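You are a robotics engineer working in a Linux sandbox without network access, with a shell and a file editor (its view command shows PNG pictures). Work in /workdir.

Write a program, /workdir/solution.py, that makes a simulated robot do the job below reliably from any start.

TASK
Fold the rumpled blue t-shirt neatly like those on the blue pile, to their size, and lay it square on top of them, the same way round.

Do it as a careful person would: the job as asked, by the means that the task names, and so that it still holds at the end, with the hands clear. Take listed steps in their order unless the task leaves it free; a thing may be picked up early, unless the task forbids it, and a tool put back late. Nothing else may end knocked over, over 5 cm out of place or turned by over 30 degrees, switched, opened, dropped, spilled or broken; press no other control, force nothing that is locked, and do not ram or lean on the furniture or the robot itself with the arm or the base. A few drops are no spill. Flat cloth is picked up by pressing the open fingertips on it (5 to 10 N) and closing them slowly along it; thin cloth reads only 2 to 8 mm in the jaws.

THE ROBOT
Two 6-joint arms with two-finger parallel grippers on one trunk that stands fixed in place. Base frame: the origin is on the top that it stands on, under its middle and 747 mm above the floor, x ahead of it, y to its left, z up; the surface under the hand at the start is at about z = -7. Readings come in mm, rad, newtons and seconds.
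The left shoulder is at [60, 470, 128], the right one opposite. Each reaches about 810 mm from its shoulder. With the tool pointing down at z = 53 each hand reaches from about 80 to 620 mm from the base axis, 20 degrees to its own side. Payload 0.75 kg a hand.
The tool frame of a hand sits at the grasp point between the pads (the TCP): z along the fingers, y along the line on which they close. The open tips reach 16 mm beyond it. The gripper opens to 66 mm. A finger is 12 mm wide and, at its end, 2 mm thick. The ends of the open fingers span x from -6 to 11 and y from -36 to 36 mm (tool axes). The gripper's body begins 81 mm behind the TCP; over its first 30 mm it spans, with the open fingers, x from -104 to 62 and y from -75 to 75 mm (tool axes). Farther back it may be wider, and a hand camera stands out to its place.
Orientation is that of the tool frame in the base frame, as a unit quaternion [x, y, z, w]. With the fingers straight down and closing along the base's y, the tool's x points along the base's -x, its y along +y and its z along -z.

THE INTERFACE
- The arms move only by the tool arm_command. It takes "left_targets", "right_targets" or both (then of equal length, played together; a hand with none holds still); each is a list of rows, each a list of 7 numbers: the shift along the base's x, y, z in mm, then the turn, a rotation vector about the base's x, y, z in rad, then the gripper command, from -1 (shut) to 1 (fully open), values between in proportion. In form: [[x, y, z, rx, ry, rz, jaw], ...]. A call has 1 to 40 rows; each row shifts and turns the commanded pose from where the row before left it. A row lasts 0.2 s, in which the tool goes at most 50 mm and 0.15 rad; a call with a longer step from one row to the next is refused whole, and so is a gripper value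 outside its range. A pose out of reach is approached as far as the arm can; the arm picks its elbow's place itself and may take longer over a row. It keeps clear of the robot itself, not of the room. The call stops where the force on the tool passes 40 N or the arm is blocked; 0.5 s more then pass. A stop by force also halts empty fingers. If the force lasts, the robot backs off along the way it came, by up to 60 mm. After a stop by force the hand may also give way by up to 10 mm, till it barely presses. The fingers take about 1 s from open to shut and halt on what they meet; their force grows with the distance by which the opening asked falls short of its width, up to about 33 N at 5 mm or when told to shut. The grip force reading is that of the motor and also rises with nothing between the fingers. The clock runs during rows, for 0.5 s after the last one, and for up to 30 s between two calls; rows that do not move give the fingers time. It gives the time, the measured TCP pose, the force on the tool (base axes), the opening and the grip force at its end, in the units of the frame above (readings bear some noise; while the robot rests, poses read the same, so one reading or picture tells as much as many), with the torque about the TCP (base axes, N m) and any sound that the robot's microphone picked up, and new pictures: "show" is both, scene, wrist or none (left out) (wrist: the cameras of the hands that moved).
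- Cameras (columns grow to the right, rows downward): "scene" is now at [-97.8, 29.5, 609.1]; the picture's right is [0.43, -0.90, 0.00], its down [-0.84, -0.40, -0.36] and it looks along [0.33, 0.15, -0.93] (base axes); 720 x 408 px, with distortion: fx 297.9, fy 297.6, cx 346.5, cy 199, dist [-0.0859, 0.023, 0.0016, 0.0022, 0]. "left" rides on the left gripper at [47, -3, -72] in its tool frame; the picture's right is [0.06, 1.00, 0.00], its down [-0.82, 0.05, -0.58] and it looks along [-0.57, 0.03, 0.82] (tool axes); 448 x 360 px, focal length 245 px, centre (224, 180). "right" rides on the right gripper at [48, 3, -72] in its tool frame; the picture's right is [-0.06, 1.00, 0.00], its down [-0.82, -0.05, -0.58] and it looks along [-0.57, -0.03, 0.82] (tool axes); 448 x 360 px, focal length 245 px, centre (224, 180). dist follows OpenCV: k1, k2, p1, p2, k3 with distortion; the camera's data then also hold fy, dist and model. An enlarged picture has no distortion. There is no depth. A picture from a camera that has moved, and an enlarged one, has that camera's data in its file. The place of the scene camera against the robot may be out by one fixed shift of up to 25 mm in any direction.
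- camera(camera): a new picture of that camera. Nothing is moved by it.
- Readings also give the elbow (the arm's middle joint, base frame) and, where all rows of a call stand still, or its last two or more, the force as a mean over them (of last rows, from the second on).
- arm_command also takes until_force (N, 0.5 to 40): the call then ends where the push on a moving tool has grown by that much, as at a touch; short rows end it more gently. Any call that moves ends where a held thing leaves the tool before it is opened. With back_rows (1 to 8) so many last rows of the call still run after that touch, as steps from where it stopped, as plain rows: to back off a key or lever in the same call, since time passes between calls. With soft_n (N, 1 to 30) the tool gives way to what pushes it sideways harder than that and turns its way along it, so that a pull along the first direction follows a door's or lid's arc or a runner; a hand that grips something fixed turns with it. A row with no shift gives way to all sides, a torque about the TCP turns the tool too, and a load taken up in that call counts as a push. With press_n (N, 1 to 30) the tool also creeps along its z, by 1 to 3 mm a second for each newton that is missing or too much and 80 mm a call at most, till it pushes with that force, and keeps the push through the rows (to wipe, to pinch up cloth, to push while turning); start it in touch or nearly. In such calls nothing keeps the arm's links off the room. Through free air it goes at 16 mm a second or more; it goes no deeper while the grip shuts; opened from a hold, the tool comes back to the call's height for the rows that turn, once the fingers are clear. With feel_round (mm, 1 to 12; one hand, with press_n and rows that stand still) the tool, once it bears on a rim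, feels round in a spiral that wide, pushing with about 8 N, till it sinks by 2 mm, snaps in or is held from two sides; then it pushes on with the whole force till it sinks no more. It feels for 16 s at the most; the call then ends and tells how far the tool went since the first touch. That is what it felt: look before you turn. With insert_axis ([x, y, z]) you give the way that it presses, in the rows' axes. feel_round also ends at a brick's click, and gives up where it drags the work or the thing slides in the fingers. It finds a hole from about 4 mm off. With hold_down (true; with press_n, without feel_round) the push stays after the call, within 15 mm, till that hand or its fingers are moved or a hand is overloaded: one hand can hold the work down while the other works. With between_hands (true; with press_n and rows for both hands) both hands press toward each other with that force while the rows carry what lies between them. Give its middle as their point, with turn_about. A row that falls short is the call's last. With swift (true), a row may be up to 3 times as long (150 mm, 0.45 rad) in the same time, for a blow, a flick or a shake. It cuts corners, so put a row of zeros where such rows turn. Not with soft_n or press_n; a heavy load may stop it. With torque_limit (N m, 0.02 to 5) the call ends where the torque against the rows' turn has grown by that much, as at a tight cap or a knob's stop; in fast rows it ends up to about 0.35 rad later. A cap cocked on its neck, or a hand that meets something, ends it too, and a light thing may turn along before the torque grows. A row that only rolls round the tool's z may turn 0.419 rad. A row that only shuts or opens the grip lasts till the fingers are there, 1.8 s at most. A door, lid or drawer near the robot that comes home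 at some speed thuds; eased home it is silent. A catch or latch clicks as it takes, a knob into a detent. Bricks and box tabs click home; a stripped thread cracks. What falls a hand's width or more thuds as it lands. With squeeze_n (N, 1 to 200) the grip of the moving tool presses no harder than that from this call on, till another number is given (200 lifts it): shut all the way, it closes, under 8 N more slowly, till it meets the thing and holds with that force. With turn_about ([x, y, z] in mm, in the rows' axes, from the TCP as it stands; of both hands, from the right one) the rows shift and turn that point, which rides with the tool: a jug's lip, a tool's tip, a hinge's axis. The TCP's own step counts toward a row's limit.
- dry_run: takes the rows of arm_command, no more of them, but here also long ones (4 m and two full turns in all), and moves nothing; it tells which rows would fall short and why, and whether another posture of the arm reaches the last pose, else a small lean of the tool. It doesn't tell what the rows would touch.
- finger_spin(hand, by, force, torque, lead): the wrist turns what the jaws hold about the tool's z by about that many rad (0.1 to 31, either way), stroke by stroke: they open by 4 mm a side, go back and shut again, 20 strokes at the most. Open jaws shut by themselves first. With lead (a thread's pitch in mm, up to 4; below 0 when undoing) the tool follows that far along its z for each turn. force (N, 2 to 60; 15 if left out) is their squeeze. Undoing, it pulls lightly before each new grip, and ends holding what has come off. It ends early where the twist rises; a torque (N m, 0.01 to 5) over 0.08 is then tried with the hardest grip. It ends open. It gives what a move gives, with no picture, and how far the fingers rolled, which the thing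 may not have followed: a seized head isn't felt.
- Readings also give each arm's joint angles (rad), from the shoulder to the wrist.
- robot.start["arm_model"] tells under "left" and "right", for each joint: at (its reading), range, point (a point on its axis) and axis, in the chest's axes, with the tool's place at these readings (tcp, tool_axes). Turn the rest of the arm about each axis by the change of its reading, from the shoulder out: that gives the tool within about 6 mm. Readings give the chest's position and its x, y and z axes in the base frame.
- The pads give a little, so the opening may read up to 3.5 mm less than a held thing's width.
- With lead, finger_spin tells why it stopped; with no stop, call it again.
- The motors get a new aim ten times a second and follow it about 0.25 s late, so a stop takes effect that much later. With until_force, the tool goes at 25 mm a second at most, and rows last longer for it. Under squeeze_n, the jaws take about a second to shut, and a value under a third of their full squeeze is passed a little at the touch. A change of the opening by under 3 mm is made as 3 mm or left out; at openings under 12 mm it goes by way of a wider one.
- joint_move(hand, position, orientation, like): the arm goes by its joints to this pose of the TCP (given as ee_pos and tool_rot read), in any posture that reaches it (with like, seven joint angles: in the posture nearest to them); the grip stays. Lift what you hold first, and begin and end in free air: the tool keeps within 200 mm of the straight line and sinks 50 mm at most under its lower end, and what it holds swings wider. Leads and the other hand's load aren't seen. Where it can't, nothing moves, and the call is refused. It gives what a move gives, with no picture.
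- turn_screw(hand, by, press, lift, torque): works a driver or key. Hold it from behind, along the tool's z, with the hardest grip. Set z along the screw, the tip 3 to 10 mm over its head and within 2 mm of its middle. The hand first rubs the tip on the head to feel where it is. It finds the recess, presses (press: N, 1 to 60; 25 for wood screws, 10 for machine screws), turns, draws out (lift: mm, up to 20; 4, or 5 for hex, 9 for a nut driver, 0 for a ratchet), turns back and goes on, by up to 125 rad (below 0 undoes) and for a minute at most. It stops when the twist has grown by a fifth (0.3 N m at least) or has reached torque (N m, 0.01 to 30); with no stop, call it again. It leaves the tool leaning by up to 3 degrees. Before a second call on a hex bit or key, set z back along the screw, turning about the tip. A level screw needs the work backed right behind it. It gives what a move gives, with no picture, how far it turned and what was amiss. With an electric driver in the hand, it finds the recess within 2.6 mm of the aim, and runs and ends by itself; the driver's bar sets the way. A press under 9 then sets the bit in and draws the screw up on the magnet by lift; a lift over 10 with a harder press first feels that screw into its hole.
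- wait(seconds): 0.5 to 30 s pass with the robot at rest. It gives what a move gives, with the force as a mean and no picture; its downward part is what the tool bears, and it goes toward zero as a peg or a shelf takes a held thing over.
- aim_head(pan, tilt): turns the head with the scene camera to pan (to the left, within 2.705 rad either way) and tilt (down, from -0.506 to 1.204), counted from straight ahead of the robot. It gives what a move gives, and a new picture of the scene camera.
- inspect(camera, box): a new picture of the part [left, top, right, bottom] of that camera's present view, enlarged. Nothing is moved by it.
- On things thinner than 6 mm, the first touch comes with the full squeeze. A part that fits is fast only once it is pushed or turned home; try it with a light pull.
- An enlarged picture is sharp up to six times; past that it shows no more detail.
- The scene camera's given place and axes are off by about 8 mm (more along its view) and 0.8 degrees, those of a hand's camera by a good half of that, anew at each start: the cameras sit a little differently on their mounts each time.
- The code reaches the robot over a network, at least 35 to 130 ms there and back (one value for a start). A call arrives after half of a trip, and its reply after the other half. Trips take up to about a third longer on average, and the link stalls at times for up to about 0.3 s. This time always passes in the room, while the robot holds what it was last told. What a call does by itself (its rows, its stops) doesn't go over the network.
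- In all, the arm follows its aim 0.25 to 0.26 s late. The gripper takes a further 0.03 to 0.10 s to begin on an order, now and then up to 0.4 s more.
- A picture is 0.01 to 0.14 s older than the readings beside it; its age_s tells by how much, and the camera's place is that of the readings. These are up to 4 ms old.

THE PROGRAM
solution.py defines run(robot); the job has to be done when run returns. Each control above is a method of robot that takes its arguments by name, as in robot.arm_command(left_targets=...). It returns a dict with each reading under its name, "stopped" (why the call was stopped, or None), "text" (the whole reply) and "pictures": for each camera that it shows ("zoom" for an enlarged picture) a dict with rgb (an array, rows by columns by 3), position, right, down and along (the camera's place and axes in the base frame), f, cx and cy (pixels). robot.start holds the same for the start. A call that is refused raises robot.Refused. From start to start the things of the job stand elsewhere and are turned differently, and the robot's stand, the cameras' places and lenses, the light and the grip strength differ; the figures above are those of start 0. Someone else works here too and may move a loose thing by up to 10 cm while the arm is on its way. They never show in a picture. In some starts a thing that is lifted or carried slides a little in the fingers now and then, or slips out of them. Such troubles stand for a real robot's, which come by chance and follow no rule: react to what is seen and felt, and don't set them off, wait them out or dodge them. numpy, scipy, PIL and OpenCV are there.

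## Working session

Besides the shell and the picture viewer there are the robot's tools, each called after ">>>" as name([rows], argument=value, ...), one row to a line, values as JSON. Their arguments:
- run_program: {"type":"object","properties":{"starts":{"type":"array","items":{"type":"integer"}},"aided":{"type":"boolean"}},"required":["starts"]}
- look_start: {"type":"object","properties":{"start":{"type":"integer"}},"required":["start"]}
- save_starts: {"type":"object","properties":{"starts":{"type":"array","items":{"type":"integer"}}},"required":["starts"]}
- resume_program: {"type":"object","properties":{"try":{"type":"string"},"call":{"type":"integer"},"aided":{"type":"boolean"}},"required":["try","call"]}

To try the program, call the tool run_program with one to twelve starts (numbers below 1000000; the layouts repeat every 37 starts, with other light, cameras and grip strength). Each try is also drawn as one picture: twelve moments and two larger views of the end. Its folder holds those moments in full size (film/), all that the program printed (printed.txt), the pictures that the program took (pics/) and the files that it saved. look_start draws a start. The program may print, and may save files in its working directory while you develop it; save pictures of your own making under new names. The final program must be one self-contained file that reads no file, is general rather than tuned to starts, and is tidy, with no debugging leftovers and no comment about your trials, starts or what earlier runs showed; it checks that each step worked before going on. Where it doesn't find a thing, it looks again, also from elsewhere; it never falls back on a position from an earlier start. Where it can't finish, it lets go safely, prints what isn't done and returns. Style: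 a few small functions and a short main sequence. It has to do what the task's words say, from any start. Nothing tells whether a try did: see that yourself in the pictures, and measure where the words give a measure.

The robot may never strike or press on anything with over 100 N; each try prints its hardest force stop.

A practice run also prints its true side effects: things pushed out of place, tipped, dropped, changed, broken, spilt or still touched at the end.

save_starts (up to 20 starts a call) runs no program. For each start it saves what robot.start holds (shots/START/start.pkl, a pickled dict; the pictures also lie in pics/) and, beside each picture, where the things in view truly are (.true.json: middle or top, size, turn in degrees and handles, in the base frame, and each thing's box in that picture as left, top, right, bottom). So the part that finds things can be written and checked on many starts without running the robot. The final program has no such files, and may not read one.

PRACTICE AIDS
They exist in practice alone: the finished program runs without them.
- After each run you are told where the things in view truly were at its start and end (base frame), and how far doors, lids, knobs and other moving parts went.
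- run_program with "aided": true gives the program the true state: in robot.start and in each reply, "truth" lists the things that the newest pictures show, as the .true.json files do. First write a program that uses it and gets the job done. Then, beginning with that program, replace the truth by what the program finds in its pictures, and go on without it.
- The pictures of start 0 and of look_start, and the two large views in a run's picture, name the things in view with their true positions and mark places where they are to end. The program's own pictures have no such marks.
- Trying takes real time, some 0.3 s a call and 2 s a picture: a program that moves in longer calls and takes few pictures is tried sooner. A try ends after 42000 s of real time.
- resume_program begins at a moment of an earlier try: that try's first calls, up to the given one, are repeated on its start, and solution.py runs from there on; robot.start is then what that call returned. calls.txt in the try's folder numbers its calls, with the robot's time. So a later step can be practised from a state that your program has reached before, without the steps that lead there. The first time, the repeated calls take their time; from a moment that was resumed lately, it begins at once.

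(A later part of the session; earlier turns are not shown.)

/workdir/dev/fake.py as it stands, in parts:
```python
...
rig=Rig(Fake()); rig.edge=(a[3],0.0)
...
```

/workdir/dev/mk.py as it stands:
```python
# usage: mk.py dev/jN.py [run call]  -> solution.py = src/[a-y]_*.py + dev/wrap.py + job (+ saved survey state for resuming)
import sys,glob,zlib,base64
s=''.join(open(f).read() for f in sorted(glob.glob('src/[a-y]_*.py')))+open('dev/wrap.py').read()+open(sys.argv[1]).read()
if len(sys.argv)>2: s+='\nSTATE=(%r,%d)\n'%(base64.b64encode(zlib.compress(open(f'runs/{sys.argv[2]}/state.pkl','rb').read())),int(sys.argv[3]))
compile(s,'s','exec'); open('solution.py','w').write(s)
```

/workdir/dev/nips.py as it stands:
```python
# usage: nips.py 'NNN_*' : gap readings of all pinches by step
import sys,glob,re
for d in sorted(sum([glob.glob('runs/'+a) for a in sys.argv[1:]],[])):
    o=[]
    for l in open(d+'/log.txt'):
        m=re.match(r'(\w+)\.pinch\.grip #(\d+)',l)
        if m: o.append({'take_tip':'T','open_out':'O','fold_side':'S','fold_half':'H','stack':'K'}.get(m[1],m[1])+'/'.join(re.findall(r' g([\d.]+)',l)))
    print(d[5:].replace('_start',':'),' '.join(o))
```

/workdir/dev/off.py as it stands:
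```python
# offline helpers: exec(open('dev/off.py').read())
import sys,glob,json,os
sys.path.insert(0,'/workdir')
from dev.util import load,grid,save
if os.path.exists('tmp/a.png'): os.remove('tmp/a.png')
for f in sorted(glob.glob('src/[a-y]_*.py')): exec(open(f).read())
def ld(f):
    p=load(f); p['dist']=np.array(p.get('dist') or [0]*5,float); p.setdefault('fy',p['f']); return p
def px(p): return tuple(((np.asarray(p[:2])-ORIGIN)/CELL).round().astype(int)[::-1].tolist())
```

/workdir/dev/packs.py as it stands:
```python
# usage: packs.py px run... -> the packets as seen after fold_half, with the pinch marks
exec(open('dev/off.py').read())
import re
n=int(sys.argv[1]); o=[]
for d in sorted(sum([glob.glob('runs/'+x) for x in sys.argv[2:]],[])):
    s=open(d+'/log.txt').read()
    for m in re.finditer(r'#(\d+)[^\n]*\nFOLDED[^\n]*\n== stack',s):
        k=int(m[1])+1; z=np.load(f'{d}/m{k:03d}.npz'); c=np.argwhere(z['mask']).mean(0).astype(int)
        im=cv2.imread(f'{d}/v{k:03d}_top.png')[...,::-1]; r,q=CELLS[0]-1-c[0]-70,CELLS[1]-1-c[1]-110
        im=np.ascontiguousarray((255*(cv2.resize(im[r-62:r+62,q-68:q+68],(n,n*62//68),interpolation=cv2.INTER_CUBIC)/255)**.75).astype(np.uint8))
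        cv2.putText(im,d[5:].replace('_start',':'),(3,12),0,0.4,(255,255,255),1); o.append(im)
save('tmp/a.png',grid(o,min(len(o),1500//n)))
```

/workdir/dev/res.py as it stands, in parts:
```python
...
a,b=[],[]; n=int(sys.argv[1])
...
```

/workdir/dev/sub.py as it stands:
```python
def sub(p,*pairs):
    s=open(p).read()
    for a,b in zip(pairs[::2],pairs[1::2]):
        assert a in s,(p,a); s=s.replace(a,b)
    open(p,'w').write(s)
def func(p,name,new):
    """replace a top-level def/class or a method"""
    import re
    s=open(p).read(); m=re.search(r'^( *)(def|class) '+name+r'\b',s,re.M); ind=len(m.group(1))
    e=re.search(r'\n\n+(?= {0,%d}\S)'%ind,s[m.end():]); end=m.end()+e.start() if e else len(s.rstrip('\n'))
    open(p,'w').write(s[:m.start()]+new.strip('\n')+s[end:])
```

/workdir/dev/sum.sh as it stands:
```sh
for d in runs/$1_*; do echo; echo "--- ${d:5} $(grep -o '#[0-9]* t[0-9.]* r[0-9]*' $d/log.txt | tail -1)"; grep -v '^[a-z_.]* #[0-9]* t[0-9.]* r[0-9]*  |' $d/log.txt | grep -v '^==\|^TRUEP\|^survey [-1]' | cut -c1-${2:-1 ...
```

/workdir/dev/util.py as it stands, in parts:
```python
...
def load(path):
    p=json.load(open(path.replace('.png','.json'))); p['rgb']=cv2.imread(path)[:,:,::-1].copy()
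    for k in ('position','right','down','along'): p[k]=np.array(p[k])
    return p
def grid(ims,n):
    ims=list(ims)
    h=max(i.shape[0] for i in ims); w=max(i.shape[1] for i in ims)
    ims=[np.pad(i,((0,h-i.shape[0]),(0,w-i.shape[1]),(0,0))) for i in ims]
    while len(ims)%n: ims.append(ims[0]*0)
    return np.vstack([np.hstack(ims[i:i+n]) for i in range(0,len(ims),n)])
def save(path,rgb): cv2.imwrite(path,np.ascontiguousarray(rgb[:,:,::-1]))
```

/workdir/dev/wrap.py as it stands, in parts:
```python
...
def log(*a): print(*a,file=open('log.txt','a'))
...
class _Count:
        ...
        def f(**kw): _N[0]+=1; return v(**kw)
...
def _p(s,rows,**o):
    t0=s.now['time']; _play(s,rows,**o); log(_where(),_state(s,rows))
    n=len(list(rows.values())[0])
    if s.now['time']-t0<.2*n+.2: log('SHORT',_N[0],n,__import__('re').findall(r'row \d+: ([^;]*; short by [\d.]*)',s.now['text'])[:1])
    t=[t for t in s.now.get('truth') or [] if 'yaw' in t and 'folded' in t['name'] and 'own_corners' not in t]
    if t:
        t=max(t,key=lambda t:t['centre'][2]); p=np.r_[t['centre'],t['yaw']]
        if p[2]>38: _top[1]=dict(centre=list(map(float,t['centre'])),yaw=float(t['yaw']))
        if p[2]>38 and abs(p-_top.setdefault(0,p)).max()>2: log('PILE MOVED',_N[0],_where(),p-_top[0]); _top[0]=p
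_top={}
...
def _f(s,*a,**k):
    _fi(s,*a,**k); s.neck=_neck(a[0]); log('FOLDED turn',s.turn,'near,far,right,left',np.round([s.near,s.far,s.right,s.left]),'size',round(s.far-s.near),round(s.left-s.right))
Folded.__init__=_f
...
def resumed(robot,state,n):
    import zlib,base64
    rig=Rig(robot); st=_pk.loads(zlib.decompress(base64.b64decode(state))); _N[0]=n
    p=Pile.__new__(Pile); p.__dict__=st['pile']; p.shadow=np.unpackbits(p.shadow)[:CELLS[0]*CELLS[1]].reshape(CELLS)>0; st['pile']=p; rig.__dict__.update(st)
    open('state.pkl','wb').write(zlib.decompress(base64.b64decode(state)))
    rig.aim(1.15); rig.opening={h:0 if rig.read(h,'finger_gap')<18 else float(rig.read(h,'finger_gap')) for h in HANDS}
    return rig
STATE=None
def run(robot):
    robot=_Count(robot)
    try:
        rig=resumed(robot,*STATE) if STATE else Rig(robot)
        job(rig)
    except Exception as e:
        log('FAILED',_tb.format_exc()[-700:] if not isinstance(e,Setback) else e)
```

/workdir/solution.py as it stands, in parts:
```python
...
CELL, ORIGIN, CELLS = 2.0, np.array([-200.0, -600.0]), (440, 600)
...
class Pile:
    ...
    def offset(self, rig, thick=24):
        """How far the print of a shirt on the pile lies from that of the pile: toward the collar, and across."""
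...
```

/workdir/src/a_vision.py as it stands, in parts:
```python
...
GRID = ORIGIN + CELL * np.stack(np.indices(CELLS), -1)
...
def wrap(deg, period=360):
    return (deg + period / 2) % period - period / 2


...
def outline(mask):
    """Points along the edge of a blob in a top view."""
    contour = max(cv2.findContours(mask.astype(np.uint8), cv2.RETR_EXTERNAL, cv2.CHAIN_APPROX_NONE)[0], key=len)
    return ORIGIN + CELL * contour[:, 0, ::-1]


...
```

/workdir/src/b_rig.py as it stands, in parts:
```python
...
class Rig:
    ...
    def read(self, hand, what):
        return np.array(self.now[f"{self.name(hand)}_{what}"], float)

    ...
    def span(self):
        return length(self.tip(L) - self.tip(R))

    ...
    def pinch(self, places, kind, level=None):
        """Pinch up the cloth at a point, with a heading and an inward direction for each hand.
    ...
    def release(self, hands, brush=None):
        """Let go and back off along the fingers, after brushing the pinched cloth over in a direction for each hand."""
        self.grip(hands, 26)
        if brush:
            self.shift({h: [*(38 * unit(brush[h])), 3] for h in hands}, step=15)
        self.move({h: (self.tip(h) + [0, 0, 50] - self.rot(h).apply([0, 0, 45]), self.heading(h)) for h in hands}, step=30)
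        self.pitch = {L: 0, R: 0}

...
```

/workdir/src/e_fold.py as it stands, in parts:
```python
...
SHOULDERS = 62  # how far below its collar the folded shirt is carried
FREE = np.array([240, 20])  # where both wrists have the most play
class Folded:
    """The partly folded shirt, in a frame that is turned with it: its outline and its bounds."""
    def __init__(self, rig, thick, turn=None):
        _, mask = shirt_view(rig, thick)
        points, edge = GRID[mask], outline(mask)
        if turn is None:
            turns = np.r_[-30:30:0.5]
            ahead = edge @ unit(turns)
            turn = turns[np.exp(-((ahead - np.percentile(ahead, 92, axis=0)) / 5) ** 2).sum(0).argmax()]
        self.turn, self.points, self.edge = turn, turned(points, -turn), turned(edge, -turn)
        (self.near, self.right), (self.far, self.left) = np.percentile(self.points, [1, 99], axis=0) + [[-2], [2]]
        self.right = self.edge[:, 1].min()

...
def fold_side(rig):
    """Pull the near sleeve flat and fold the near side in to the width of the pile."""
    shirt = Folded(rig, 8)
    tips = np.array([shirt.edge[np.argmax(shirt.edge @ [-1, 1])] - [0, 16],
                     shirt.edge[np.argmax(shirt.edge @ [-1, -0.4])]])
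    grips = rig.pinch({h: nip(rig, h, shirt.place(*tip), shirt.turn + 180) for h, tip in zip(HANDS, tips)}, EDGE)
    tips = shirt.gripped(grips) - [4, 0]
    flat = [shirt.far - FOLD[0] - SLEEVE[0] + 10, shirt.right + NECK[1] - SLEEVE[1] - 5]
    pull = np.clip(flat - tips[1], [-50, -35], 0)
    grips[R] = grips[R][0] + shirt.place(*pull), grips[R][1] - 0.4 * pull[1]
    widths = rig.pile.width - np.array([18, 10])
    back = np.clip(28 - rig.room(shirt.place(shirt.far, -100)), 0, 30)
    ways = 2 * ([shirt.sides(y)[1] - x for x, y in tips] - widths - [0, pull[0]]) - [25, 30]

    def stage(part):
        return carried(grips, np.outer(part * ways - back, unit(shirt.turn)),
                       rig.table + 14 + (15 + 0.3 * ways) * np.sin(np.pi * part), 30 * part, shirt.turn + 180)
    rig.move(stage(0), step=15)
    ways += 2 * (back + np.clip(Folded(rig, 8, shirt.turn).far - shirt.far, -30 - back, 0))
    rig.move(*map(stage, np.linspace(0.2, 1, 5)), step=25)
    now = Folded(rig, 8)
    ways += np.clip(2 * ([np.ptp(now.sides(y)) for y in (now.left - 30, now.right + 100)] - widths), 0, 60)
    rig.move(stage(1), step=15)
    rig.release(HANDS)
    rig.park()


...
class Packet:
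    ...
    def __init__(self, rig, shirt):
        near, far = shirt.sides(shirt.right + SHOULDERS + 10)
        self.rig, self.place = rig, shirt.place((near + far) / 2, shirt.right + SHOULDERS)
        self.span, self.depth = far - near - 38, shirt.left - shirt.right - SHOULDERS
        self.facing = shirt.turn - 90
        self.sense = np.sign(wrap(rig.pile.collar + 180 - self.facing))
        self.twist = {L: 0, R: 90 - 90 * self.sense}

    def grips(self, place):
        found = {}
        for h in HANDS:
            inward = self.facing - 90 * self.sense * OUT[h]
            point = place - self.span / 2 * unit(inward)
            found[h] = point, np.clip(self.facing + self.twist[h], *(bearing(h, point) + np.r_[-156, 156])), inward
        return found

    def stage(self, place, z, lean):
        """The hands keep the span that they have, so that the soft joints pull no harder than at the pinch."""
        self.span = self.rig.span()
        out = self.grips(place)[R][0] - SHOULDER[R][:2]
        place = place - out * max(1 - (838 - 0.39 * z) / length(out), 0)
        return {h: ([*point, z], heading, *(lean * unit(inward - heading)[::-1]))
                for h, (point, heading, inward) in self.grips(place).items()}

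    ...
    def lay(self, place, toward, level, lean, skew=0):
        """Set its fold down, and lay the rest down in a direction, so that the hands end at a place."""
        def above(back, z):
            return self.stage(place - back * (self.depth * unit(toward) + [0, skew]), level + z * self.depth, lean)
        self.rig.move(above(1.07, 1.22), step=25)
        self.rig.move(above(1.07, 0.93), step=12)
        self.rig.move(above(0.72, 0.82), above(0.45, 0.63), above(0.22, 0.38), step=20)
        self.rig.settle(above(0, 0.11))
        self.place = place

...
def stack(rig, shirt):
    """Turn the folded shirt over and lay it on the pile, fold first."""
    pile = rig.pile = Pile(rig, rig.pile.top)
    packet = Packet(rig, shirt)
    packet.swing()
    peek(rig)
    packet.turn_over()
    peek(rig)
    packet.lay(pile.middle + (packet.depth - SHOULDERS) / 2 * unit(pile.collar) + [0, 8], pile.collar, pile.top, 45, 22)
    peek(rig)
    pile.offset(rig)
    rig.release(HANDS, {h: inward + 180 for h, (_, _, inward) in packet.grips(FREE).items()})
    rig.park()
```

>>> run_program(starts=[41,46,43,60,45,58,62,39,42,48], aided=true)

```text
start 41: the program ran to its end; ended at 294 s after 145 calls; force stops 1, the hardest at 56 N; side effects: none; picture: runs/048_start41/film.png
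truly, at the start (base frame, mm): rumpled blue t-shirt middle [126.0, 146.0, 23.0], its own corners (two of the hem, then the upper outer ends) [[143.0, 139.0, -2.0], [111.0, 197.0, -2.0], [91.0, 234.0, 2.0], [189.0, 70.0, -2.0]], the middle of its top edge [130.0, 261.0, -2.0], 24% lying open; folded blue t-shirt middle [84.0, -241.0, 49.0], turned -94.0 degrees; folded blue t-shirt middle [97.0, -243.0, 28.0], turned -93.0 degrees; folded blue t-shirt middle [89.0, -239.0, 7.0], turned -96.0 degrees
truly, at the end (base frame, mm): rumpled blue t-shirt middle [113.0, -251.0, 72.0], its own corners (two of the hem, then the upper outer ends) [[153.0, -192.0, 71.0], [192.0, -263.0, 67.0], [128.0, -221.0, 64.0], [139.0, -248.0, 75.0]], the middle of its top edge [197.0, -225.0, 62.0], 27% lying open; folded blue t-shirt middle [103.0, -217.0, 49.0], turned -83.0 degrees; folded blue t-shirt middle [101.0, -236.0, 28.0], turned -91.0 degrees; folded blue t-shirt middle [93.0, -234.0, 7.0], turned -94.0 degrees

start 46: the program ran to its end; ended at 290 s after 148 calls; force stops 1, the hardest at 66 N; side effects: none; picture: runs/048_start46/film.png
truly, at the start (base frame, mm): rumpled blue t-shirt middle [225.0, 192.0, 26.0], its own corners (two of the hem, then the upper outer ends) [[241.0, 181.0, 1.0], [223.0, 245.0, 1.0], [210.0, 286.0, 5.0], [271.0, 104.0, 1.0]], the middle of its top edge [254.0, 303.0, 1.0], 23% lying open; folded blue t-shirt middle [160.0, -225.0, 52.0], turned -94.0 degrees; folded blue t-shirt middle [173.0, -226.0, 31.0], turned -92.0 degrees; folded blue t-shirt middle [165.0, -223.0, 10.0], turned -95.0 degrees
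truly, at the end (base frame, mm): rumpled blue t-shirt middle [150.0, -216.0, 76.0], its own corners (two of the hem, then the upper outer ends) [[248.0, -181.0, 67.0], [222.0, -270.0, 71.0], [151.0, -205.0, 67.0], [175.0, -253.0, 83.0]], the middle of its top edge [235.0, -218.0, 64.0], 27% lying open; folded blue t-shirt middle [161.0, -225.0, 52.0], turned -93.0 degrees; folded blue t-shirt middle [174.0, -226.0, 31.0], turned -92.0 degrees; folded blue t-shirt middle [165.0, -222.0, 10.0], turned -95.0 degrees

start 43: the program ran to its end; ended at 234 s after 104 calls; force stops 0; side effects: shop shirt is still touched; picture: runs/048_start43/film.png
truly, at the start (base frame, mm): rumpled blue t-shirt middle [147.0, -170.0, 20.0], its own corners (two of the hem, then the upper outer ends) [[128.0, -168.0, -4.0], [176.0, -215.0, -4.0], [206.0, -244.0, 0.0], [64.0, -116.0, -4.0]], the middle of its top edge [177.0, -281.0, -4.0], 24% lying open; folded blue t-shirt middle [137.0, 192.0, 47.0], turned 92.0 degrees; folded blue t-shirt middle [124.0, 193.0, 26.0], turned 93.0 degrees; folded blue t-shirt middle [133.0, 190.0, 5.0], turned 91.0 degrees
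truly, at the end (base frame, mm): rumpled blue t-shirt middle [250.0, -182.0, 5.0], its own corners (two of the hem, then the upper outer ends) [[180.0, 43.0, 8.0], [320.0, 24.0, -1.0], [243.0, -286.0, 24.0], [101.0, -236.0, -4.0]], the middle of its top edge [250.0, -374.0, 7.0], 61% lying open; folded blue t-shirt middle [133.0, 190.0, 5.0], turned 91.0 degrees; folded blue t-shirt middle [124.0, 193.0, 26.0], turned 93.0 degrees; folded blue t-shirt middle [137.0, 193.0, 47.0], turned 92.0 degrees

start 60: the program ran to its end; ended at 305 s after 153 calls; force stops 0; side effects: none; picture: runs/048_start60/film.png
truly, at the start (base frame, mm): rumpled blue t-shirt middle [126.0, -220.0, 20.0], its own corners (two of the hem, then the upper outer ends) [[110.0, -211.0, -5.0], [135.0, -273.0, -5.0], [152.0, -312.0, -1.0], [71.0, -138.0, -5.0]], the middle of its top edge [111.0, -334.0, -5.0], 24% lying open; folded blue t-shirt middle [114.0, 224.0, 46.0], turned 96.0 degrees; folded blue t-shirt middle [101.0, 223.0, 25.0], turned 97.0 degrees
truly, at the end (base frame, mm): rumpled blue t-shirt middle [136.0, 201.0, 71.0], its own corners (two of the hem, then the upper outer ends) [[36.0, 185.0, 71.0], [37.0, 197.0, 68.0], [108.0, 172.0, 71.0], [136.0, 246.0, 73.0]], the middle of its top edge [61.0, 198.0, 70.0], 25% lying open; folded blue t-shirt middle [110.0, 205.0, 46.0], turned 97.0 degrees; folded blue t-shirt middle [98.0, 209.0, 25.0], turned 98.0 degrees; folded blue t-shirt middle [105.0, 209.0, 4.0], turned 97.0 degrees

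start 45: the program ran to its end; ended at 269 s after 126 calls; force stops 0; side effects: none; picture: runs/048_start45/film.png
truly, at the start (base frame, mm): rumpled blue t-shirt middle [295.0, -241.0, 19.0], its own corners (two of the hem, then the upper outer ends) [[276.0, -239.0, -5.0], [324.0, -285.0, -5.0], [355.0, -314.0, -1.0], [212.0, -188.0, -6.0]], the middle of its top edge [326.0, -351.0, -5.0], 24% lying open; folded blue t-shirt middle [176.0, 163.0, 45.0], turned 96.0 degrees
truly, at the end (base frame, mm): rumpled blue t-shirt middle [177.0, 153.0, 71.0], its own corners (two of the hem, then the upper outer ends) [[98.0, 94.0, 63.0], [90.0, 141.0, 61.0], [179.0, 100.0, 72.0], [179.0, 170.0, 68.0]], the middle of its top edge [81.0, 119.0, 73.0], 25% lying open; folded blue t-shirt middle [165.0, 135.0, 45.0], turned 105.0 degrees; folded blue t-shirt middle [154.0, 131.0, 24.0], turned 105.0 degrees; folded blue t-shirt middle [162.0, 128.0, 3.0], turned 103.0 degrees

start 58: the program ran to its end; ended at 261 s after 124 calls; force stops 0; side effects: none; picture: runs/048_start58/film.png
truly, at the start (base frame, mm): rumpled blue t-shirt middle [279.0, -72.0, 22.0], its own corners (two of the hem, then the upper outer ends) [[260.0, -68.0, -2.0], [304.0, -118.0, -2.0], [333.0, -150.0, 2.0], [200.0, -12.0, -3.0]], the middle of its top edge [301.0, -184.0, -2.0], 24% lying open; folded blue t-shirt middle [237.0, 298.0, 49.0], turned 93.0 degrees; folded blue t-shirt middle [224.0, 298.0, 27.0], turned 94.0 degrees; folded blue t-shirt middle [233.0, 295.0, 7.0], turned 91.0 degrees
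truly, at the end (base frame, mm): rumpled blue t-shirt middle [241.0, 300.0, 72.0], its own corners (two of the hem, then the upper outer ends) [[141.0, 240.0, 65.0], [149.0, 305.0, 63.0], [223.0, 249.0, 76.0], [229.0, 333.0, 68.0]], the middle of its top edge [140.0, 289.0, 72.0], 25% lying open; folded blue t-shirt middle [233.0, 287.0, 49.0], turned 97.0 degrees; folded blue t-shirt middle [221.0, 286.0, 27.0], turned 98.0 degrees; folded blue t-shirt middle [227.0, 283.0, 7.0], turned 95.0 degrees

start 62: the program ran to its end; ended at 258 s after 126 calls; force stops 0; side effects: none; picture: runs/048_start62/film.png
truly, at the start (base frame, mm): rumpled blue t-shirt middle [173.0, -183.0, 22.0], its own corners (two of the hem, then the upper outer ends) [[156.0, -173.0, -3.0], [181.0, -235.0, -2.0], [198.0, -274.0, 2.0], [118.0, -100.0, -3.0]], the middle of its top edge [157.0, -297.0, -2.0], 24% lying open; folded blue t-shirt middle [216.0, 209.0, 48.0], turned 89.0 degrees; folded blue t-shirt middle [203.0, 210.0, 27.0], turned 91.0 degrees; folded blue t-shirt middle [212.0, 207.0, 6.0], turned 88.0 degrees
truly, at the end (base frame, mm): rumpled blue t-shirt middle [203.0, 184.0, 74.0], its own corners (two of the hem, then the upper outer ends) [[127.0, 156.0, 68.0], [114.0, 194.0, 64.0], [207.0, 141.0, 72.0], [176.0, 206.0, 65.0]], the middle of its top edge [102.0, 182.0, 63.0], 24% lying open; folded blue t-shirt middle [196.0, 176.0, 48.0], turned 103.0 degrees; folded blue t-shirt middle [185.0, 173.0, 27.0], turned 104.0 degrees; folded blue t-shirt middle [192.0, 171.0, 6.0], turned 102.0 degrees

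start 39: the program ran to its end; ended at 255 s after 123 calls; force stops 0; side effects: none; picture: runs/048_start39/film.png
truly, at the start (base frame, mm): rumpled blue t-shirt middle [201.0, -207.0, 19.0], its own corners (two of the hem, then the upper outer ends) [[182.0, -202.0, -6.0], [222.0, -256.0, -6.0], [247.0, -289.0, -2.0], [128.0, -140.0, -6.0]], the middle of its top edge [212.0, -321.0, -6.0], 24% lying open; folded blue t-shirt middle [184.0, 232.0, 45.0], turned 87.0 degrees; folded blue t-shirt middle [171.0, 233.0, 24.0], turned 89.0 degrees; folded blue t-shirt middle [180.0, 230.0, 3.0], turned 86.0 degrees
truly, at the end (base frame, mm): rumpled blue t-shirt middle [179.0, 223.0, 68.0], its own corners (two of the hem, then the upper outer ends) [[87.0, 177.0, 63.0], [78.0, 242.0, 59.0], [171.0, 173.0, 75.0], [157.0, 250.0, 62.0]], the middle of its top edge [84.0, 205.0, 66.0], 25% lying open; folded blue t-shirt middle [169.0, 205.0, 45.0], turned 98.0 degrees; folded blue t-shirt middle [164.0, 218.0, 24.0], turned 93.0 degrees; folded blue t-shirt middle [170.0, 216.0, 3.0], turned 90.0 degrees

start 42: the program ran to its end; ended at 311 s after 156 calls; force stops 0; side effects: shop shirt is still touched; picture: runs/048_start42/film.png
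truly, at the start (base frame, mm): rumpled blue t-shirt middle [262.0, -199.0, 17.0], its own corners (two of the hem, then the upper outer ends) [[247.0, -187.0, -7.0], [264.0, -252.0, -7.0], [275.0, -293.0, -3.0], [219.0, -110.0, -8.0]], the middle of its top edge [231.0, -309.0, -7.0], 24% lying open; folded blue t-shirt middle [203.0, 244.0, 43.0], turned 94.0 degrees; folded blue t-shirt middle [190.0, 244.0, 22.0], turned 95.0 degrees; folded blue t-shirt middle [199.0, 241.0, 2.0], turned 92.0 degrees
truly, at the end (base frame, mm): rumpled blue t-shirt middle [297.0, -123.0, -1.0], its own corners (two of the hem, then the upper outer ends) [[207.0, 111.0, 3.0], [403.0, 50.0, 19.0], [249.0, -243.0, 8.0], [111.0, -237.0, -5.0]], the middle of its top edge [310.0, -319.0, -7.0], 66% lying open; folded blue t-shirt middle [199.0, 242.0, 2.0], turned 92.0 degrees; folded blue t-shirt middle [190.0, 244.0, 22.0], turned 95.0 degrees; folded blue t-shirt middle [203.0, 245.0, 43.0], turned 93.0 degrees

start 48: the program ran to its end; ended at 249 s after 129 calls; force stops 0; side effects: none; picture: runs/048_start48/film.png
truly, at the start (base frame, mm): rumpled blue t-shirt middle [253.0, -268.0, 23.0], its own corners (two of the hem, then the upper outer ends) [[235.0, -262.0, -2.0], [273.0, -317.0, -1.0], [297.0, -352.0, 3.0], [182.0, -199.0, -2.0]], the middle of its top edge [261.0, -382.0, -1.0], 24% lying open; folded blue t-shirt middle [205.0, 158.0, 49.0], turned 92.0 degrees; folded blue t-shirt middle [191.0, 158.0, 28.0], turned 93.0 degrees
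truly, at the end (base frame, mm): rumpled blue t-shirt middle [195.0, 144.0, 75.0], its own corners (two of the hem, then the upper outer ends) [[119.0, 102.0, 69.0], [130.0, 140.0, 70.0], [176.0, 97.0, 77.0], [164.0, 161.0, 77.0]], the middle of its top edge [113.0, 132.0, 62.0], 23% lying open; folded blue t-shirt middle [190.0, 137.0, 49.0], turned 102.0 degrees; folded blue t-shirt middle [185.0, 144.0, 28.0], turned 97.0 degrees; folded blue t-shirt middle [192.0, 142.0, 7.0], turned 95.0 degrees
```

```bash
cd /workdir; sed -i 's/^\(for d in.*\)grep -v .^==/\1grep -v '"'"'^OFFSET .\\+[01]\\. \\+-\\?[01]\\.\\|^SHORT.*body\\|^==/' dev/sum.sh; bash dev/sum.sh 048 110 | sed 's/\[\[[-0-9,]*\],\[[-0-9,]*\]\] -> //g; s/PILE MOVED/PM/g; s/,\[L,R\]//g; s/,\[R\]//g'; python3 dev/nips.py '048_*' | sed 's/swing/K/g'; python3 dev/res.py 250 '048_*'; cp tmp/a.png tmp/b.png;  python3 dev/packs.py 185 '048_*'; cp tmp/a.png tmp/c.png;  python3 - <<'EOF'
exec(open('dev/off.py').read())
o=[cv2.resize(cv2.imread(f)[...,::-1],(185,185)) for f in sorted(glob.glob('runs/048_*/v*_ws.png'))]
save('tmp/a.png',np.vstack([grid(o,8),cv2.imread('tmp/c.png')[...,::-1]]))
EOF
```

```text
--- 048_start39 #122 t255.0 r2242
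0.97 a128 3.8 up 71336; (F1);0.96 a184 4.9 down 89972; (TURN);0.98 a176 4.0 up 83952; (TURN);0.98 a179 3.8 down 83624;F -1.0  308 433;F -1.0  260 412;F 0.0  176 422;F 1.0  175 426;SIGHT [-15 30] err [2 1];F -6.5  179 220;OFFSET [-10 -23];PM 120 stack.release.shift [-12 -22 -1 8];PM 121 stack.release.move [-3 -5 1 3];OFFSET [ 9 -6];
--- 048_start41 #144 t293.8 r2437
take_tip.pinch.grip #17 t25.4 r48 stopped in row 1 Lhand): the force on the tool passed its limit at 56 N;0.94 a188 6.6 down 67124; (TURN);0.97 a171 3.4 down 71044; (TURN);0.97 a175 4.0 up 72724; (TURN);0.98 a180 2.9 down 78544;F 0.0  304 432;F 0.0  238 404;F 0.0  184 424;F 0.5  174 431;SIGHT [ 9 12] err [-1 -1];F -9.0  182 239;OFFSET [26 21];PM 142 stack.release.shift [18 19 1 10];PM 143 stack.release.move [ 1 5 -1 1];OFFSET [46 -1];
--- 048_start42 #156 t310.6 r2505
0.89 a238 5.0 down 22816; None;0.97 a213 3.4 down 62816; None;0.97 a128 2.8 up 66440; (F1);0.84 a178 15.6 down 67116; None;0.98 a137 3.1 up 73092; (F1);0.99 a179 3.7 down 76588; (TURN);SETBACK the shirt does not lie open;
--- 048_start43 #104 t234.3 r1774
0.96 a131 3.8 up 70984; (F1);0.96 a187 5.1 down 98192; (TURN);0.96 a181 4.3 up 84356; (TURN);0.89 a180 11.2 down 83644; (TURN);0.89 a176 11.7 up 71696; (TURN);0.89 a181 12.3 down 70616; (TURN);SETBACK the shirt does not lie open;
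--- 048_start45 #125 t268.4 r2342
0.98 a138 2.7 up 69604; (F1);0.98 a195 3.4 down 91216; (TURN);0.96 a184 4.5 up 81316; (TURN);0.97 a184 5.3 down 83568;F 5.0  307 436;F 5.0  262 366;F 7.0  169 427;F 6.0  168 427;SIGHT [3 9] err [-2 -1];F 3.5  178 219;OFFSET [-10 -22];PM 123 stack.release.shift [-10 -25 0 8];PM 124 stack.release.move [-1 -3 0 1];OFFSET [ 4 -2];
--- 048_start46 #147 t290.1 r2559
take_tip.pinch.grip #15 t20.0 r43 stopped in row 1 Lhand): the force on the tool passed its limit at 66 N;0.89 a294 11.0 down 57844; None;0.96 a131 4.8 down 71832; (F1);0.94 a179 5.9 up 76888; (TURN);0.95 a181 5.1 down 76872;F -0.5  288 414;F -0.5  232 387;F -1.0  181 408;F 1.0  179 414;SIGHT [-3 9] err [ 1 -10];F -5.0  188 225;OFFSET [ 14 -13];OFFSET [ 13 -19];
--- 048_start48 #128 t249.1 r2173
0.97 a133 3.3 up 72500; (F1);0.96 a188 5.0 down 89488; (TURN);0.95 a181 5.5 up 76736; (TURN);0.97 a181 4.3 down 77148;F 1.0  295 436;F 1.0  245 373;F 3.5  171 417;F 6.5  171 417;SIGHT [-12 -6] err [-2 -2];F 1.0  173 226;OFFSET [ -2 -21];PM 126 stack.release.shift [-14 -19 -1 8];OFFSET [15 -2];
--- 048_start58 #123 t260.5 r2318
0.97 a135 3.3 up 71276; (F1);0.96 a192 3.9 down 90264; (TURN);0.97 a183 4.1 up 80132; (TURN);0.96 a185 4.3 down 78668;F 3.0  296 430;F 3.0  233 387;F 4.0  168 420;F 5.0  171 422;SIGHT [-12 24] err [ 1 -3];F -6.5  174 218;OFFSET [-17 -33];PM 121 stack.release.shift [-3 -7 -3 2];PM 122 stack.release.move [-1 -4 2 2];OFFSET [ -3 -26];
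--- 048_start60 #152 t304.8 r2480
0.98 a275 3.0 down 64960; None;PM 46 take_tip.pinch.shift [-1 -6 0 -3];0.95 a138 5.7 up 70284; (F1);0.94 a191 6.9 down 85088; (TURN);0.98 a183 3.4 up 80120; (TURN);0.97 a185 3.8 down 86600;F 4.0  310 436;F 4.0  265 420;F 6.5  184 425;F 7.0  178 427;SIGHT [-12 21] err [-1 0];F 3.0  183 213;OFFSET [-36 2];PM 150 stack.release.shift [ -3 -11 -1 3];OFFSET [-28 12];
--- 048_start62 #125 t257.4 r2231
0.97 a128 2.7 up 69200; (F1);0.96 a187 4.4 down 90800; (TURN);0.97 a183 5.0 up 80140; (TURN);0.97 a183 4.4 down 80920;F 1.0  302 431;F 1.0  249 387;F 4.0  174 426;F 5.5  174 425;PM 95 fold_half.move [-1 -3 0 -1];SIGHT [-15 12] err [ 0 -1];F -0.5  175 219;OFFSET [ -5 -27];PM 123 stack.release.shift [-17 -25 -1 12];PM 124 stack.release.move [-2 -5 1 3];OFFSET [15 -1];
048:39 T2.9 T2.9 O3.8 O3.4/3.9 O3.8/3.8 S2.4/2.5 H3.6/3.9 K8.9/7.4
048:41 T32.6 T2.4 T2.6 O4.2/4.2 O3.5/3.3 O4.0/3.7 S3.3/2.9 H2.0/2.6 K8.1/6.6 K6.4
048:42 T2.9 T6.0 T1.9 T2.2 T0.0 T0.0 T2.4 T2.4 O4.3 T2.4 T2.9 O4.1 O2.9/4.3
048:43 T0.0 T1.6 T3.0 O3.9 O3.9/3.9 O3.2/4.6 O3.5/3.0 O3.2/3.9 O3.2/3.9
048:45 T7.2 T2.4 O4.4 O4.8/4.4 O4.0/4.8 S3.2/2.4 H3.2/3.2 K8.8/9.2
048:46 T3.2 T2.3 T2.7 T2.3 O3.8 O4.1/4.3 S3.4/2.3 H3.8/2.3 K8.6/8.6 K9.4
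048:48 T3.7 T2.4 O3.7 O4.1/4.1 O4.1/3.7 S3.1/3.4 H3.1/2.7 K7.5/8.8
048:58 T3.2 T2.5 O3.6 O3.2/4.3 O4.0/4.0 S2.2/2.9 H3.6/3.6 K7.9/7.9
048:60 T3.7 T4.0 T1.9 T3.1 O4.3 O2.8/3.7 O4.0/3.4 S2.5/1.9 H3.4/6.5 K7.1/8.4
048:62 T3.4 T2.9 O2.8 O4.6/3.8 O3.5/4.0 S2.2/2.3 H3.6/3.6 K7.1/8.2
```

View /workdir/tmp/a.png

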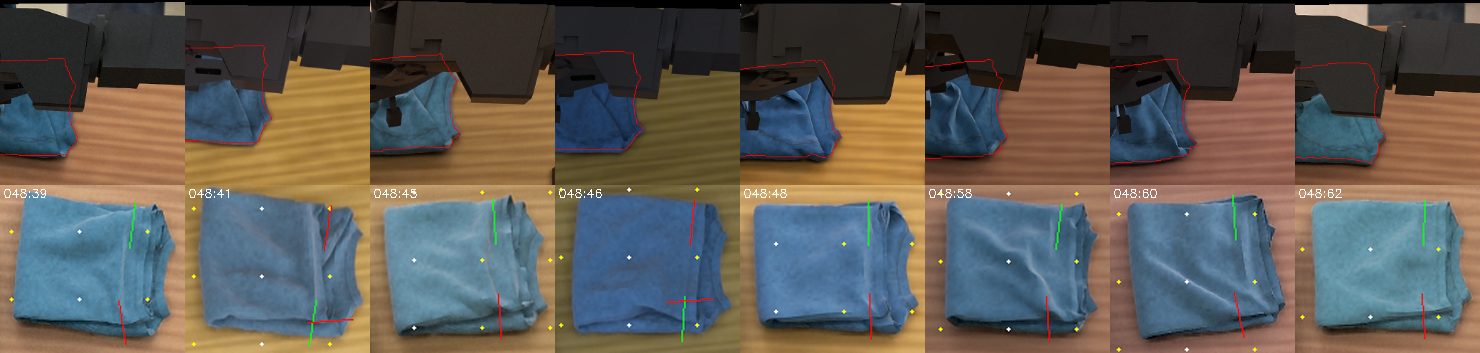

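View /workdir/tmp/b.png

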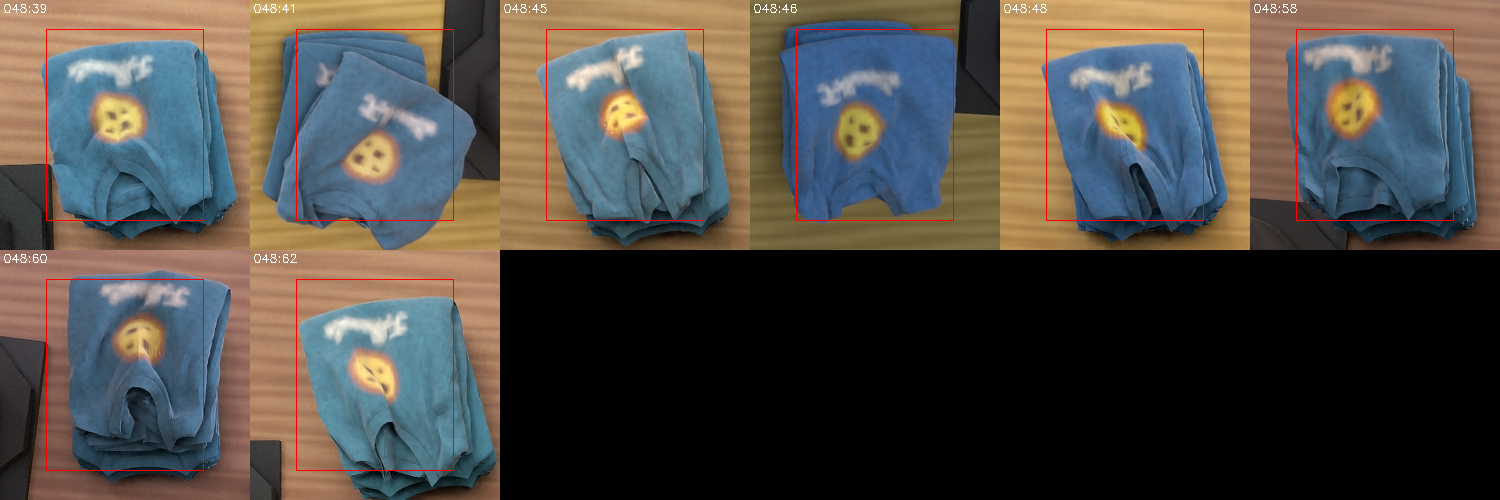

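```bash
cd /workdir && cat > dev/peeks.py <<'EOF'
# usage: peeks.py px cols which run...
exec(open('dev/off.py').read())
n=int(sys.argv[1]); o=[]
for k in eval(sys.argv[3]+','):
    for d in sorted(sum([glob.glob('runs/'+x) for x in sys.argv[4:]],[])):
        fs=sorted(glob.glob(d+'/v*_wp.png'))
        if len(fs)>k and fs:
            im=np.ascontiguousarray((255*(cv2.resize(cv2.imread(fs[k])[...,::-1],(n,n))/255)**.75).astype(np.uint8)); cv2.putText(im,d[5:].replace('_start',':'),(3,12),0,.4,(255,255,0),1); o.append(im)
save('tmp/a.png',grid(o,int(sys.argv[2])))
EOF
python3 dev/peeks.py 185 8 1,2 '048_*'; for s in 62 60 41; do sed -n '/== stack/,$p' runs/048_start$s/log.txt | grep -v "press\|park\|OFFS\|TRUE\|SHORT\|PILE\|pinch.shift\|release.move" | sed 's/ t[0-9.]* r[0-9]* / /; s/ T\[.*//; s/^stack\.//; s/  */ /g' | cut -c1-200; done; for s in 62 58 46 60 39; do grep -B2 "== stack" runs/048_start$s/log.txt | grep -o "#[0-9]*"; done
```

```text
== stack
swing.pinch.grip #110 |l [330,-90,-2] h-91 t24 F[4,-11,14] g7.1 |r [207,-79,3] h-86 t8 F[5,4,10] g8.2 
swing.move #112 |l [255,75,252] h-1 t31 F[4,-11,3] g6.2 |r [233,-34,254] h-2 t25 F[-5,-8,-7] g7.3 
turn_over.move #114 |l [237,83,247] h-179 t52 F[-7,1,-6] g6.5 |r [242,-30,238] h178 t48 F[7,14,5] g7.4 
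lay.move #116 |l [337,241,248] h178 t41 F[-11,-2,-7] g6.5 |r [334,127,246] h-180 t50 F[-7,-8,-5] g7.3 
lay.move #117 |l [341,246,207] h178 t36 F[0,-6,3] g6.6 |r [334,133,202] h179 t46 F[-5,-7,-3] g7.4 
lay.move #118 |l [209,270,111] h179 t30 F[7,-9,-1] g6.6 |r [211,153,104] h179 t44 F[6,17,1] g7.4 
lay.settle #119 |l [169,274,73] h179 t30 F[6,-8,1] g6.7 |r [172,156,78] h179 t46 F[4,14,2] g7.4 
release.grip #122 |l [168,275,72] h178 t30 F[7,-6,0] g25.7 |r [168,156,77] h180 t45 F[2,7,1] g26.2 
release.shift #123 |l [171,312,75] h179 t30 F[7,-5,-1] g25.7 |r [165,119,74] h180 t45 F[3,14,1] g25.8 
== stack
swing.pinch.grip #137 |l [282,-76,-6] h-88 t23 F[-9,7,7] g7.1 |r [160,-74,0] h-80 t8 F[6,1,13] g8.4 
swing.move #139 |l [253,75,250] h5 t31 F[2,-3,-3] g5.6 |r [236,-34,243] h4 t24 F[-6,-8,-7] g7.4 
turn_over.move #141 |l [234,79,239] h-173 t52 F[-6,1,-4] g5.6 |r [246,-31,227] h-177 t48 F[7,12,3] g7.4 
lay.move #143 |l [228,265,241] h-176 t45 F[7,-8,2] g5.6 |r [230,155,239] h-174 t46 F[-5,-11,-6] g7.4 
lay.move #144 |l [224,274,196] h-176 t40 F[7,-4,3] g5.6 |r [234,164,199] h-175 t46 F[0,5,4] g7.4 
lay.move #145 |l [98,278,113] h-175 t37 F[6,-4,3] g5.6 |r [109,166,103] h-175 t44 F[1,13,2] g7.4 
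lay.settle #146 |l [67,281,69] h-175 t45 F[3,-4,4] g5.6 |r [76,169,79] h-175 t45 F[0,6,4] g7.4 
release.grip #149 |l [65,282,67] h-175 t45 F[2,-1,2] g25.4 |r [76,169,77] h-175 t45 F[0,3,3] g26.4 
release.shift #150 |l [61,320,69] h-175 t46 F[6,-5,-2] g25.7 |r [76,144,62] h-175 t44 F[0,13,0] g26.0 
== stack
swing.pinch.grip #116 |l [237,-77,11] h-99 t23 F[4,0,10] g8.1 |r [367,-92,0] h81 t7 F[0,2,10] g6.6 
swing.move #118 |l [233,81,285] h-176 t34 F[-8,8,-7] g7.7 |r [256,-39,274] h3 t21 F[7,13,7] g5.1 
swing.lay.move #119 |l [413,41,216] h-178 t20 F[-7,5,-2] g7.7 |r [415,-87,227] h3 t16 F[-10,-8,-5] g5.1 
swing.lay.move #120 |l [417,44,163] h-177 t22 F[-12,10,-5] g7.5 |r [425,-83,167] h3 t11 F[-2,0,3] g5.1 
swing.lay.move #121 |l [266,37,53] h-176 t23 F[9,-14,-2] g7.5 |r [271,-93,55] h3 t9 F[7,11,-2] g5.1 
swing.lay.settle #122 |l [228,35,21] h-177 t23 F[7,-13,-3] g7.7 |r [234,-97,20] h3 t10 F[6,12,-2] g5.1 
swing.release.grip #123 |r [232,-97,20] h3 t10 F[5,11,-2] g26.2 
swing.pinch.grip #128 |r [234,-95,2] h-177 t8 F[0,4,12] g6.4 
swing.move #130 |l [298,40,192] h-177 t25 F[-5,3,-5] g7.5 |r [307,-90,185] h-177 t14 F[0,2,-6] g5.9 
turn_over.move #132 |l [235,86,275] h2 t51 F[-1,4,-4] g7.7 |r [244,-46,281] h4 t48 F[-3,1,-3] g5.5 
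lay.move #134 |l [-49,287,277] h3 t45 F[6,-4,-6] g7.7 |r [-39,156,270] h2 t46 F[2,-11,-8] g5.5 
lay.move #135 |l [-58,288,224] h3 t40 F[-8,-4,4] g7.7 |r [-51,156,227] h3 t43 F[1,7,4] g5.5 
lay.move #136 |l [98,314,125] h3 t16 F[-1,-1,0] g7.9 |r [97,182,126] h3 t45 F[0,7,3] g5.5 
lay.settle #137 |l [132,323,74] h3 t44 F[-5,-4,1] g7.5 |r [137,186,73] h3 t44 F[-3,-10,2] g5.5 
lay.settle #138 |l [135,322,77] h3 t45 F[-5,-1,1] g7.5 |r [144,189,74] h3 t45 F[-4,-12,0] g5.5 
release.grip #141 |l [136,323,77] h3 t45 F[-4,-1,0] g26.4 |r [144,189,74] h4 t45 F[0,4,1] g26.4 
release.shift #142 |l [137,352,78] h4 t45 F[9,-3,-3] g26.4 |r [148,154,66] h2 t44 F[1,11,1] g25.7 
#103
#101
#113
#130
#101
```

View /workdir/tmp/a.png

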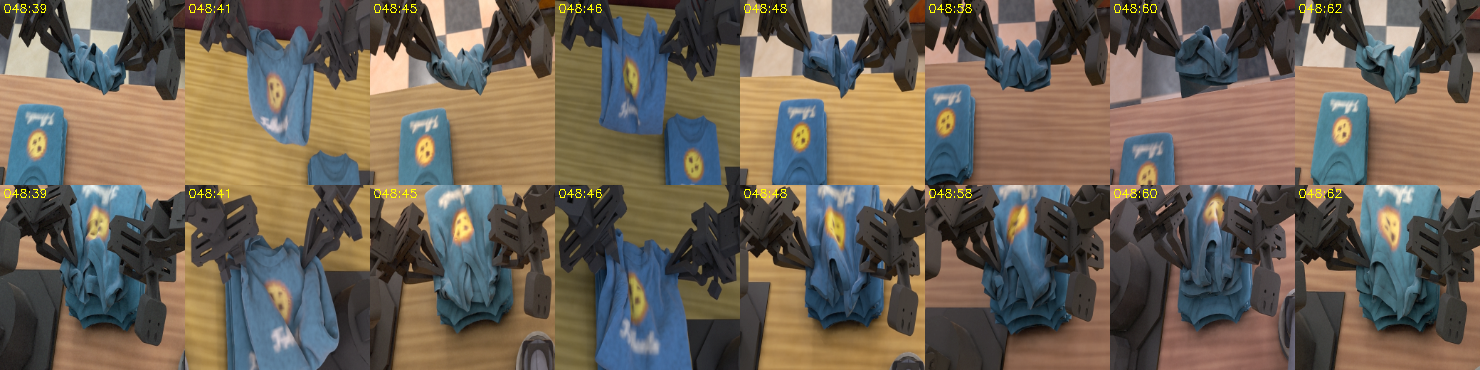

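```bash
cd /workdir && cat > /tmp/ed.py <<'EOF'
exec(open('dev/sub.py').read())
E='src/e_fold.py'
sub(E,'''        """The hands keep the span that they have, so that the soft joints pull no harder than at the pinch."""
        self.span = self.rig.span()
''','''        """The hands part only a little in each move, so that the soft joints do not tear the shirt out of them."""
        self.span = min(self.width - 33, self.rig.span() + 8)
''','''        self.span, self.depth = far - near - 38, shirt.left - shirt.right - SHOULDERS
        self.facing = shirt.turn - 90
''','''        self.width, self.depth = far - near, shirt.left - shirt.right - SHOULDERS
        self.span, self.facing = self.width - 36, shirt.turn - 90
''',' + [0, 8], pile.collar, pile.top, 45, 22)',', pile.collar, pile.top, 45, 10)',
'rig.release(HANDS, {h: inward + 180 for h, (_, _, inward) in packet.grips(FREE).items()})','rig.release(HANDS)','above(0, 0.11)','above(0, 0.14)')
EOF
python3 /tmp/ed.py; cat > /tmp/t.py <<'EOF'
exec(open('dev/off.py').read())
import re
for d in sorted(glob.glob('runs/04[678]_*')):
    s=open(d+'/log.txt').read()
    for m in re.finditer(r'#(\d+)[^\n]*\nFOLDED turn (\S+)[^\n]*\n== stack',s):
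        z=np.load(f'{d}/m{int(m[1])+1:03d}.npz')['mask']; e=outline(z); P=GRID[z]; lo,hi=P[:,1].min(),P[:,1].max()
        ys=np.arange(lo+46,hi-24,2); n=[P[P[:,1]==y,0].min() for y in ys]; f=[P[P[:,1]==y,0].max() for y in ys]
        xs=np.arange(n[-1]+16,f[-1]-16,2); l=[P[P[:,0]==x,1].max() for x in xs]
        A=lambda a,b:np.degrees(np.polyfit(a,b,1)[0]).round(1)
        print(d[5:],'strip',re.findall(r'FOLDED turn (\S+)',s)[-2],'now',m[2],'far',-A(ys,f),'near',-A(ys,n),'fold',A(xs,l),'rect',round(wrap(cv2.minAreaRect(np.float32(e))[2],90),1),'fill',round(z.sum()*4/np.prod(cv2.minAreaRect(np.float32(e))[1]),2),np.round(cv2.minAreaRect(np.float32(e))[1]))
EOF
python3 /tmp/t.py
```

```text
046_start39 strip 1.5 now 1.5 far -6.4 near -9.1 fold -5.5 rect -5.4 fill 0.91 [212. 187.]
046_start40 strip 2.5 now 2.5 far -2.8 near -8.8 fold -3.1 rect -0.7 fill 0.89 [218. 184.]
046_start45 strip 8.5 now 8.5 far 4.6 near -7.0 fold 8.9 rect 4.8 fill 0.87 [184. 211.]
046_start60 strip 7.0 now 7.0 far 2.2 near -0.5 fold 4.4 rect 3.2 fill 0.93 [193. 213.]
047_start39 strip 0.0 now -3.0 far -4.0 near -7.8 fold -4.9 rect -4.4 fill 0.91 [225. 181.]
047_start41 strip 1.0 now 4.0 far 5.3 near 3.0 fold 8.5 rect 4.7 fill 0.89 [189. 228.]
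047_start42 strip 6.5 now -1.5 far -1.6 near -5.6 fold 0.2 rect -1.8 fill 0.91 [219. 185.]
047_start43 strip -1.5 now -4.5 far -5.6 near -8.7 fold -2.9 rect -3.7 fill 0.91 [217. 201.]
047_start45 strip 9.0 now 3.5 far 4.6 near 1.4 fold 7.3 rect 2.6 fill 0.89 [179. 221.]
047_start46 strip -1.0 now -5.5 far -4.6 near -4.5 fold -3.4 rect -5.2 fill 0.89 [222. 199.]
047_start48 strip 5.5 now -2.0 far -2.0 near -4.5 fold 0.6 rect 0.0 fill 0.87 [234. 186.]
047_start58 strip 5.0 now 3.0 far 2.6 near -3.6 fold 2.6 rect 1.3 fill 0.89 [182. 225.]
047_start60 strip 7.5 now 13.5 far 13.4 near 1.4 fold 8.9 rect 10.6 fill 0.88 [204. 215.]
047_start62 strip 3.5 now -1.5 far -0.8 near -8.5 fold -3.1 rect -0.7 fill 0.9 [223. 180.]
048_start39 strip 1.0 now -6.5 far -7.3 near -9.3 fold -6.1 rect -6.0 fill 0.91 [221. 186.]
048_start41 strip 0.5 now -9.0 far -8.9 near -6.0 fold 0.9 rect -6.2 fill 0.88 [239. 188.]
048_start45 strip 6.0 now 3.5 far 2.7 near -1.7 fold 5.9 rect 3.5 fill 0.91 [181. 221.]
048_start46 strip 1.0 now -5.0 far -4.6 near 0.1 fold -3.1 rect 0.0 fill 0.91 [190. 222.]
048_start48 strip 6.5 now 1.0 far 1.2 near -5.0 fold 2.0 rect 0.0 fill 0.9 [228. 178.]
048_start58 strip 5.0 now -6.5 far -7.2 near -6.1 fold -1.1 rect -4.7 fill 0.89 [219. 180.]
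048_start60 strip 7.0 now 3.0 far 5.0 near 5.7 fold 5.3 rect 5.3 fill 0.91 [188. 212.]
048_start62 strip 5.5 now -0.5 far -1.0 near -2.1 fold 2.4 rect -1.2 fill 0.9 [225. 178.]
```

```bash
cd /workdir && cat > /tmp/ed.py <<'EOF'
exec(open('dev/sub.py').read())
E='src/e_fold.py'
sub(E,'''        if turn is None:
''','''        _, size, tilt = cv2.minAreaRect(edge.astype(np.float32))
        self.fill = len(points) * CELL ** 2 / np.prod(size)
        if turn is None and self.fill > 0.84:
            turn = wrap(tilt, 90)
        elif turn is None:
''')
sub('dev/wrap.py',"log('FOLDED turn',s.turn,","log('FOLDED turn',round(s.turn,1),","round(s.left-s.right))","round(s.left-s.right),round(s.fill,2))")
EOF
python3 /tmp/ed.py; cat > dev/j5.py <<'EOF'
def job(rig):
    log('== stack'); stack(rig,Folded(rig,16)); rig.pile.offset(rig)
EOF
python3 - <<'EOF'
s=open('/workdir/dev/mk.py').read()
s=s[:s.index('if len(sys.argv)>2')]+'''if len(sys.argv)>2:
    import re
    st={}
    for run,n in zip(sys.argv[2::2],sys.argv[3::2]):
        t=float(re.search(r'#%s t([\\d.]+)'%n,open(f'runs/{run}/log.txt').read())[1])
        st[t]=(base64.b64encode(zlib.compress(open(f'runs/{run}/state.pkl','rb').read())),int(n))
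    print(list(st)); s+='\\nSTATE=%r\\n'%st
compile(s,'s','exec'); open('solution.py','w').write(s)
'''
open('/workdir/dev/mk.py','w').write(s)
s=open('/workdir/dev/wrap.py').read().replace("resumed(robot,*STATE)","resumed(robot,*STATE[min(STATE,key=lambda t:abs(t-robot.start['time']))])")
open('/workdir/dev/wrap.py','w').write(s)
EOF
python3 dev/fake.py 135 229 3 620 -q && python3 dev/mk.py dev/j5.py 048_start62 103 048_start58 101 048_start46 113 048_start60 130; sed -n '103,104p' runs/048_start62/calls.txt | cut -c1-100
```

```text
fold_side
fold_half
stack
lay
trail
[214.9, 215.4, 223.8, 263.0]
103 214.9 s arm_command
104 215.0 s inspect
```

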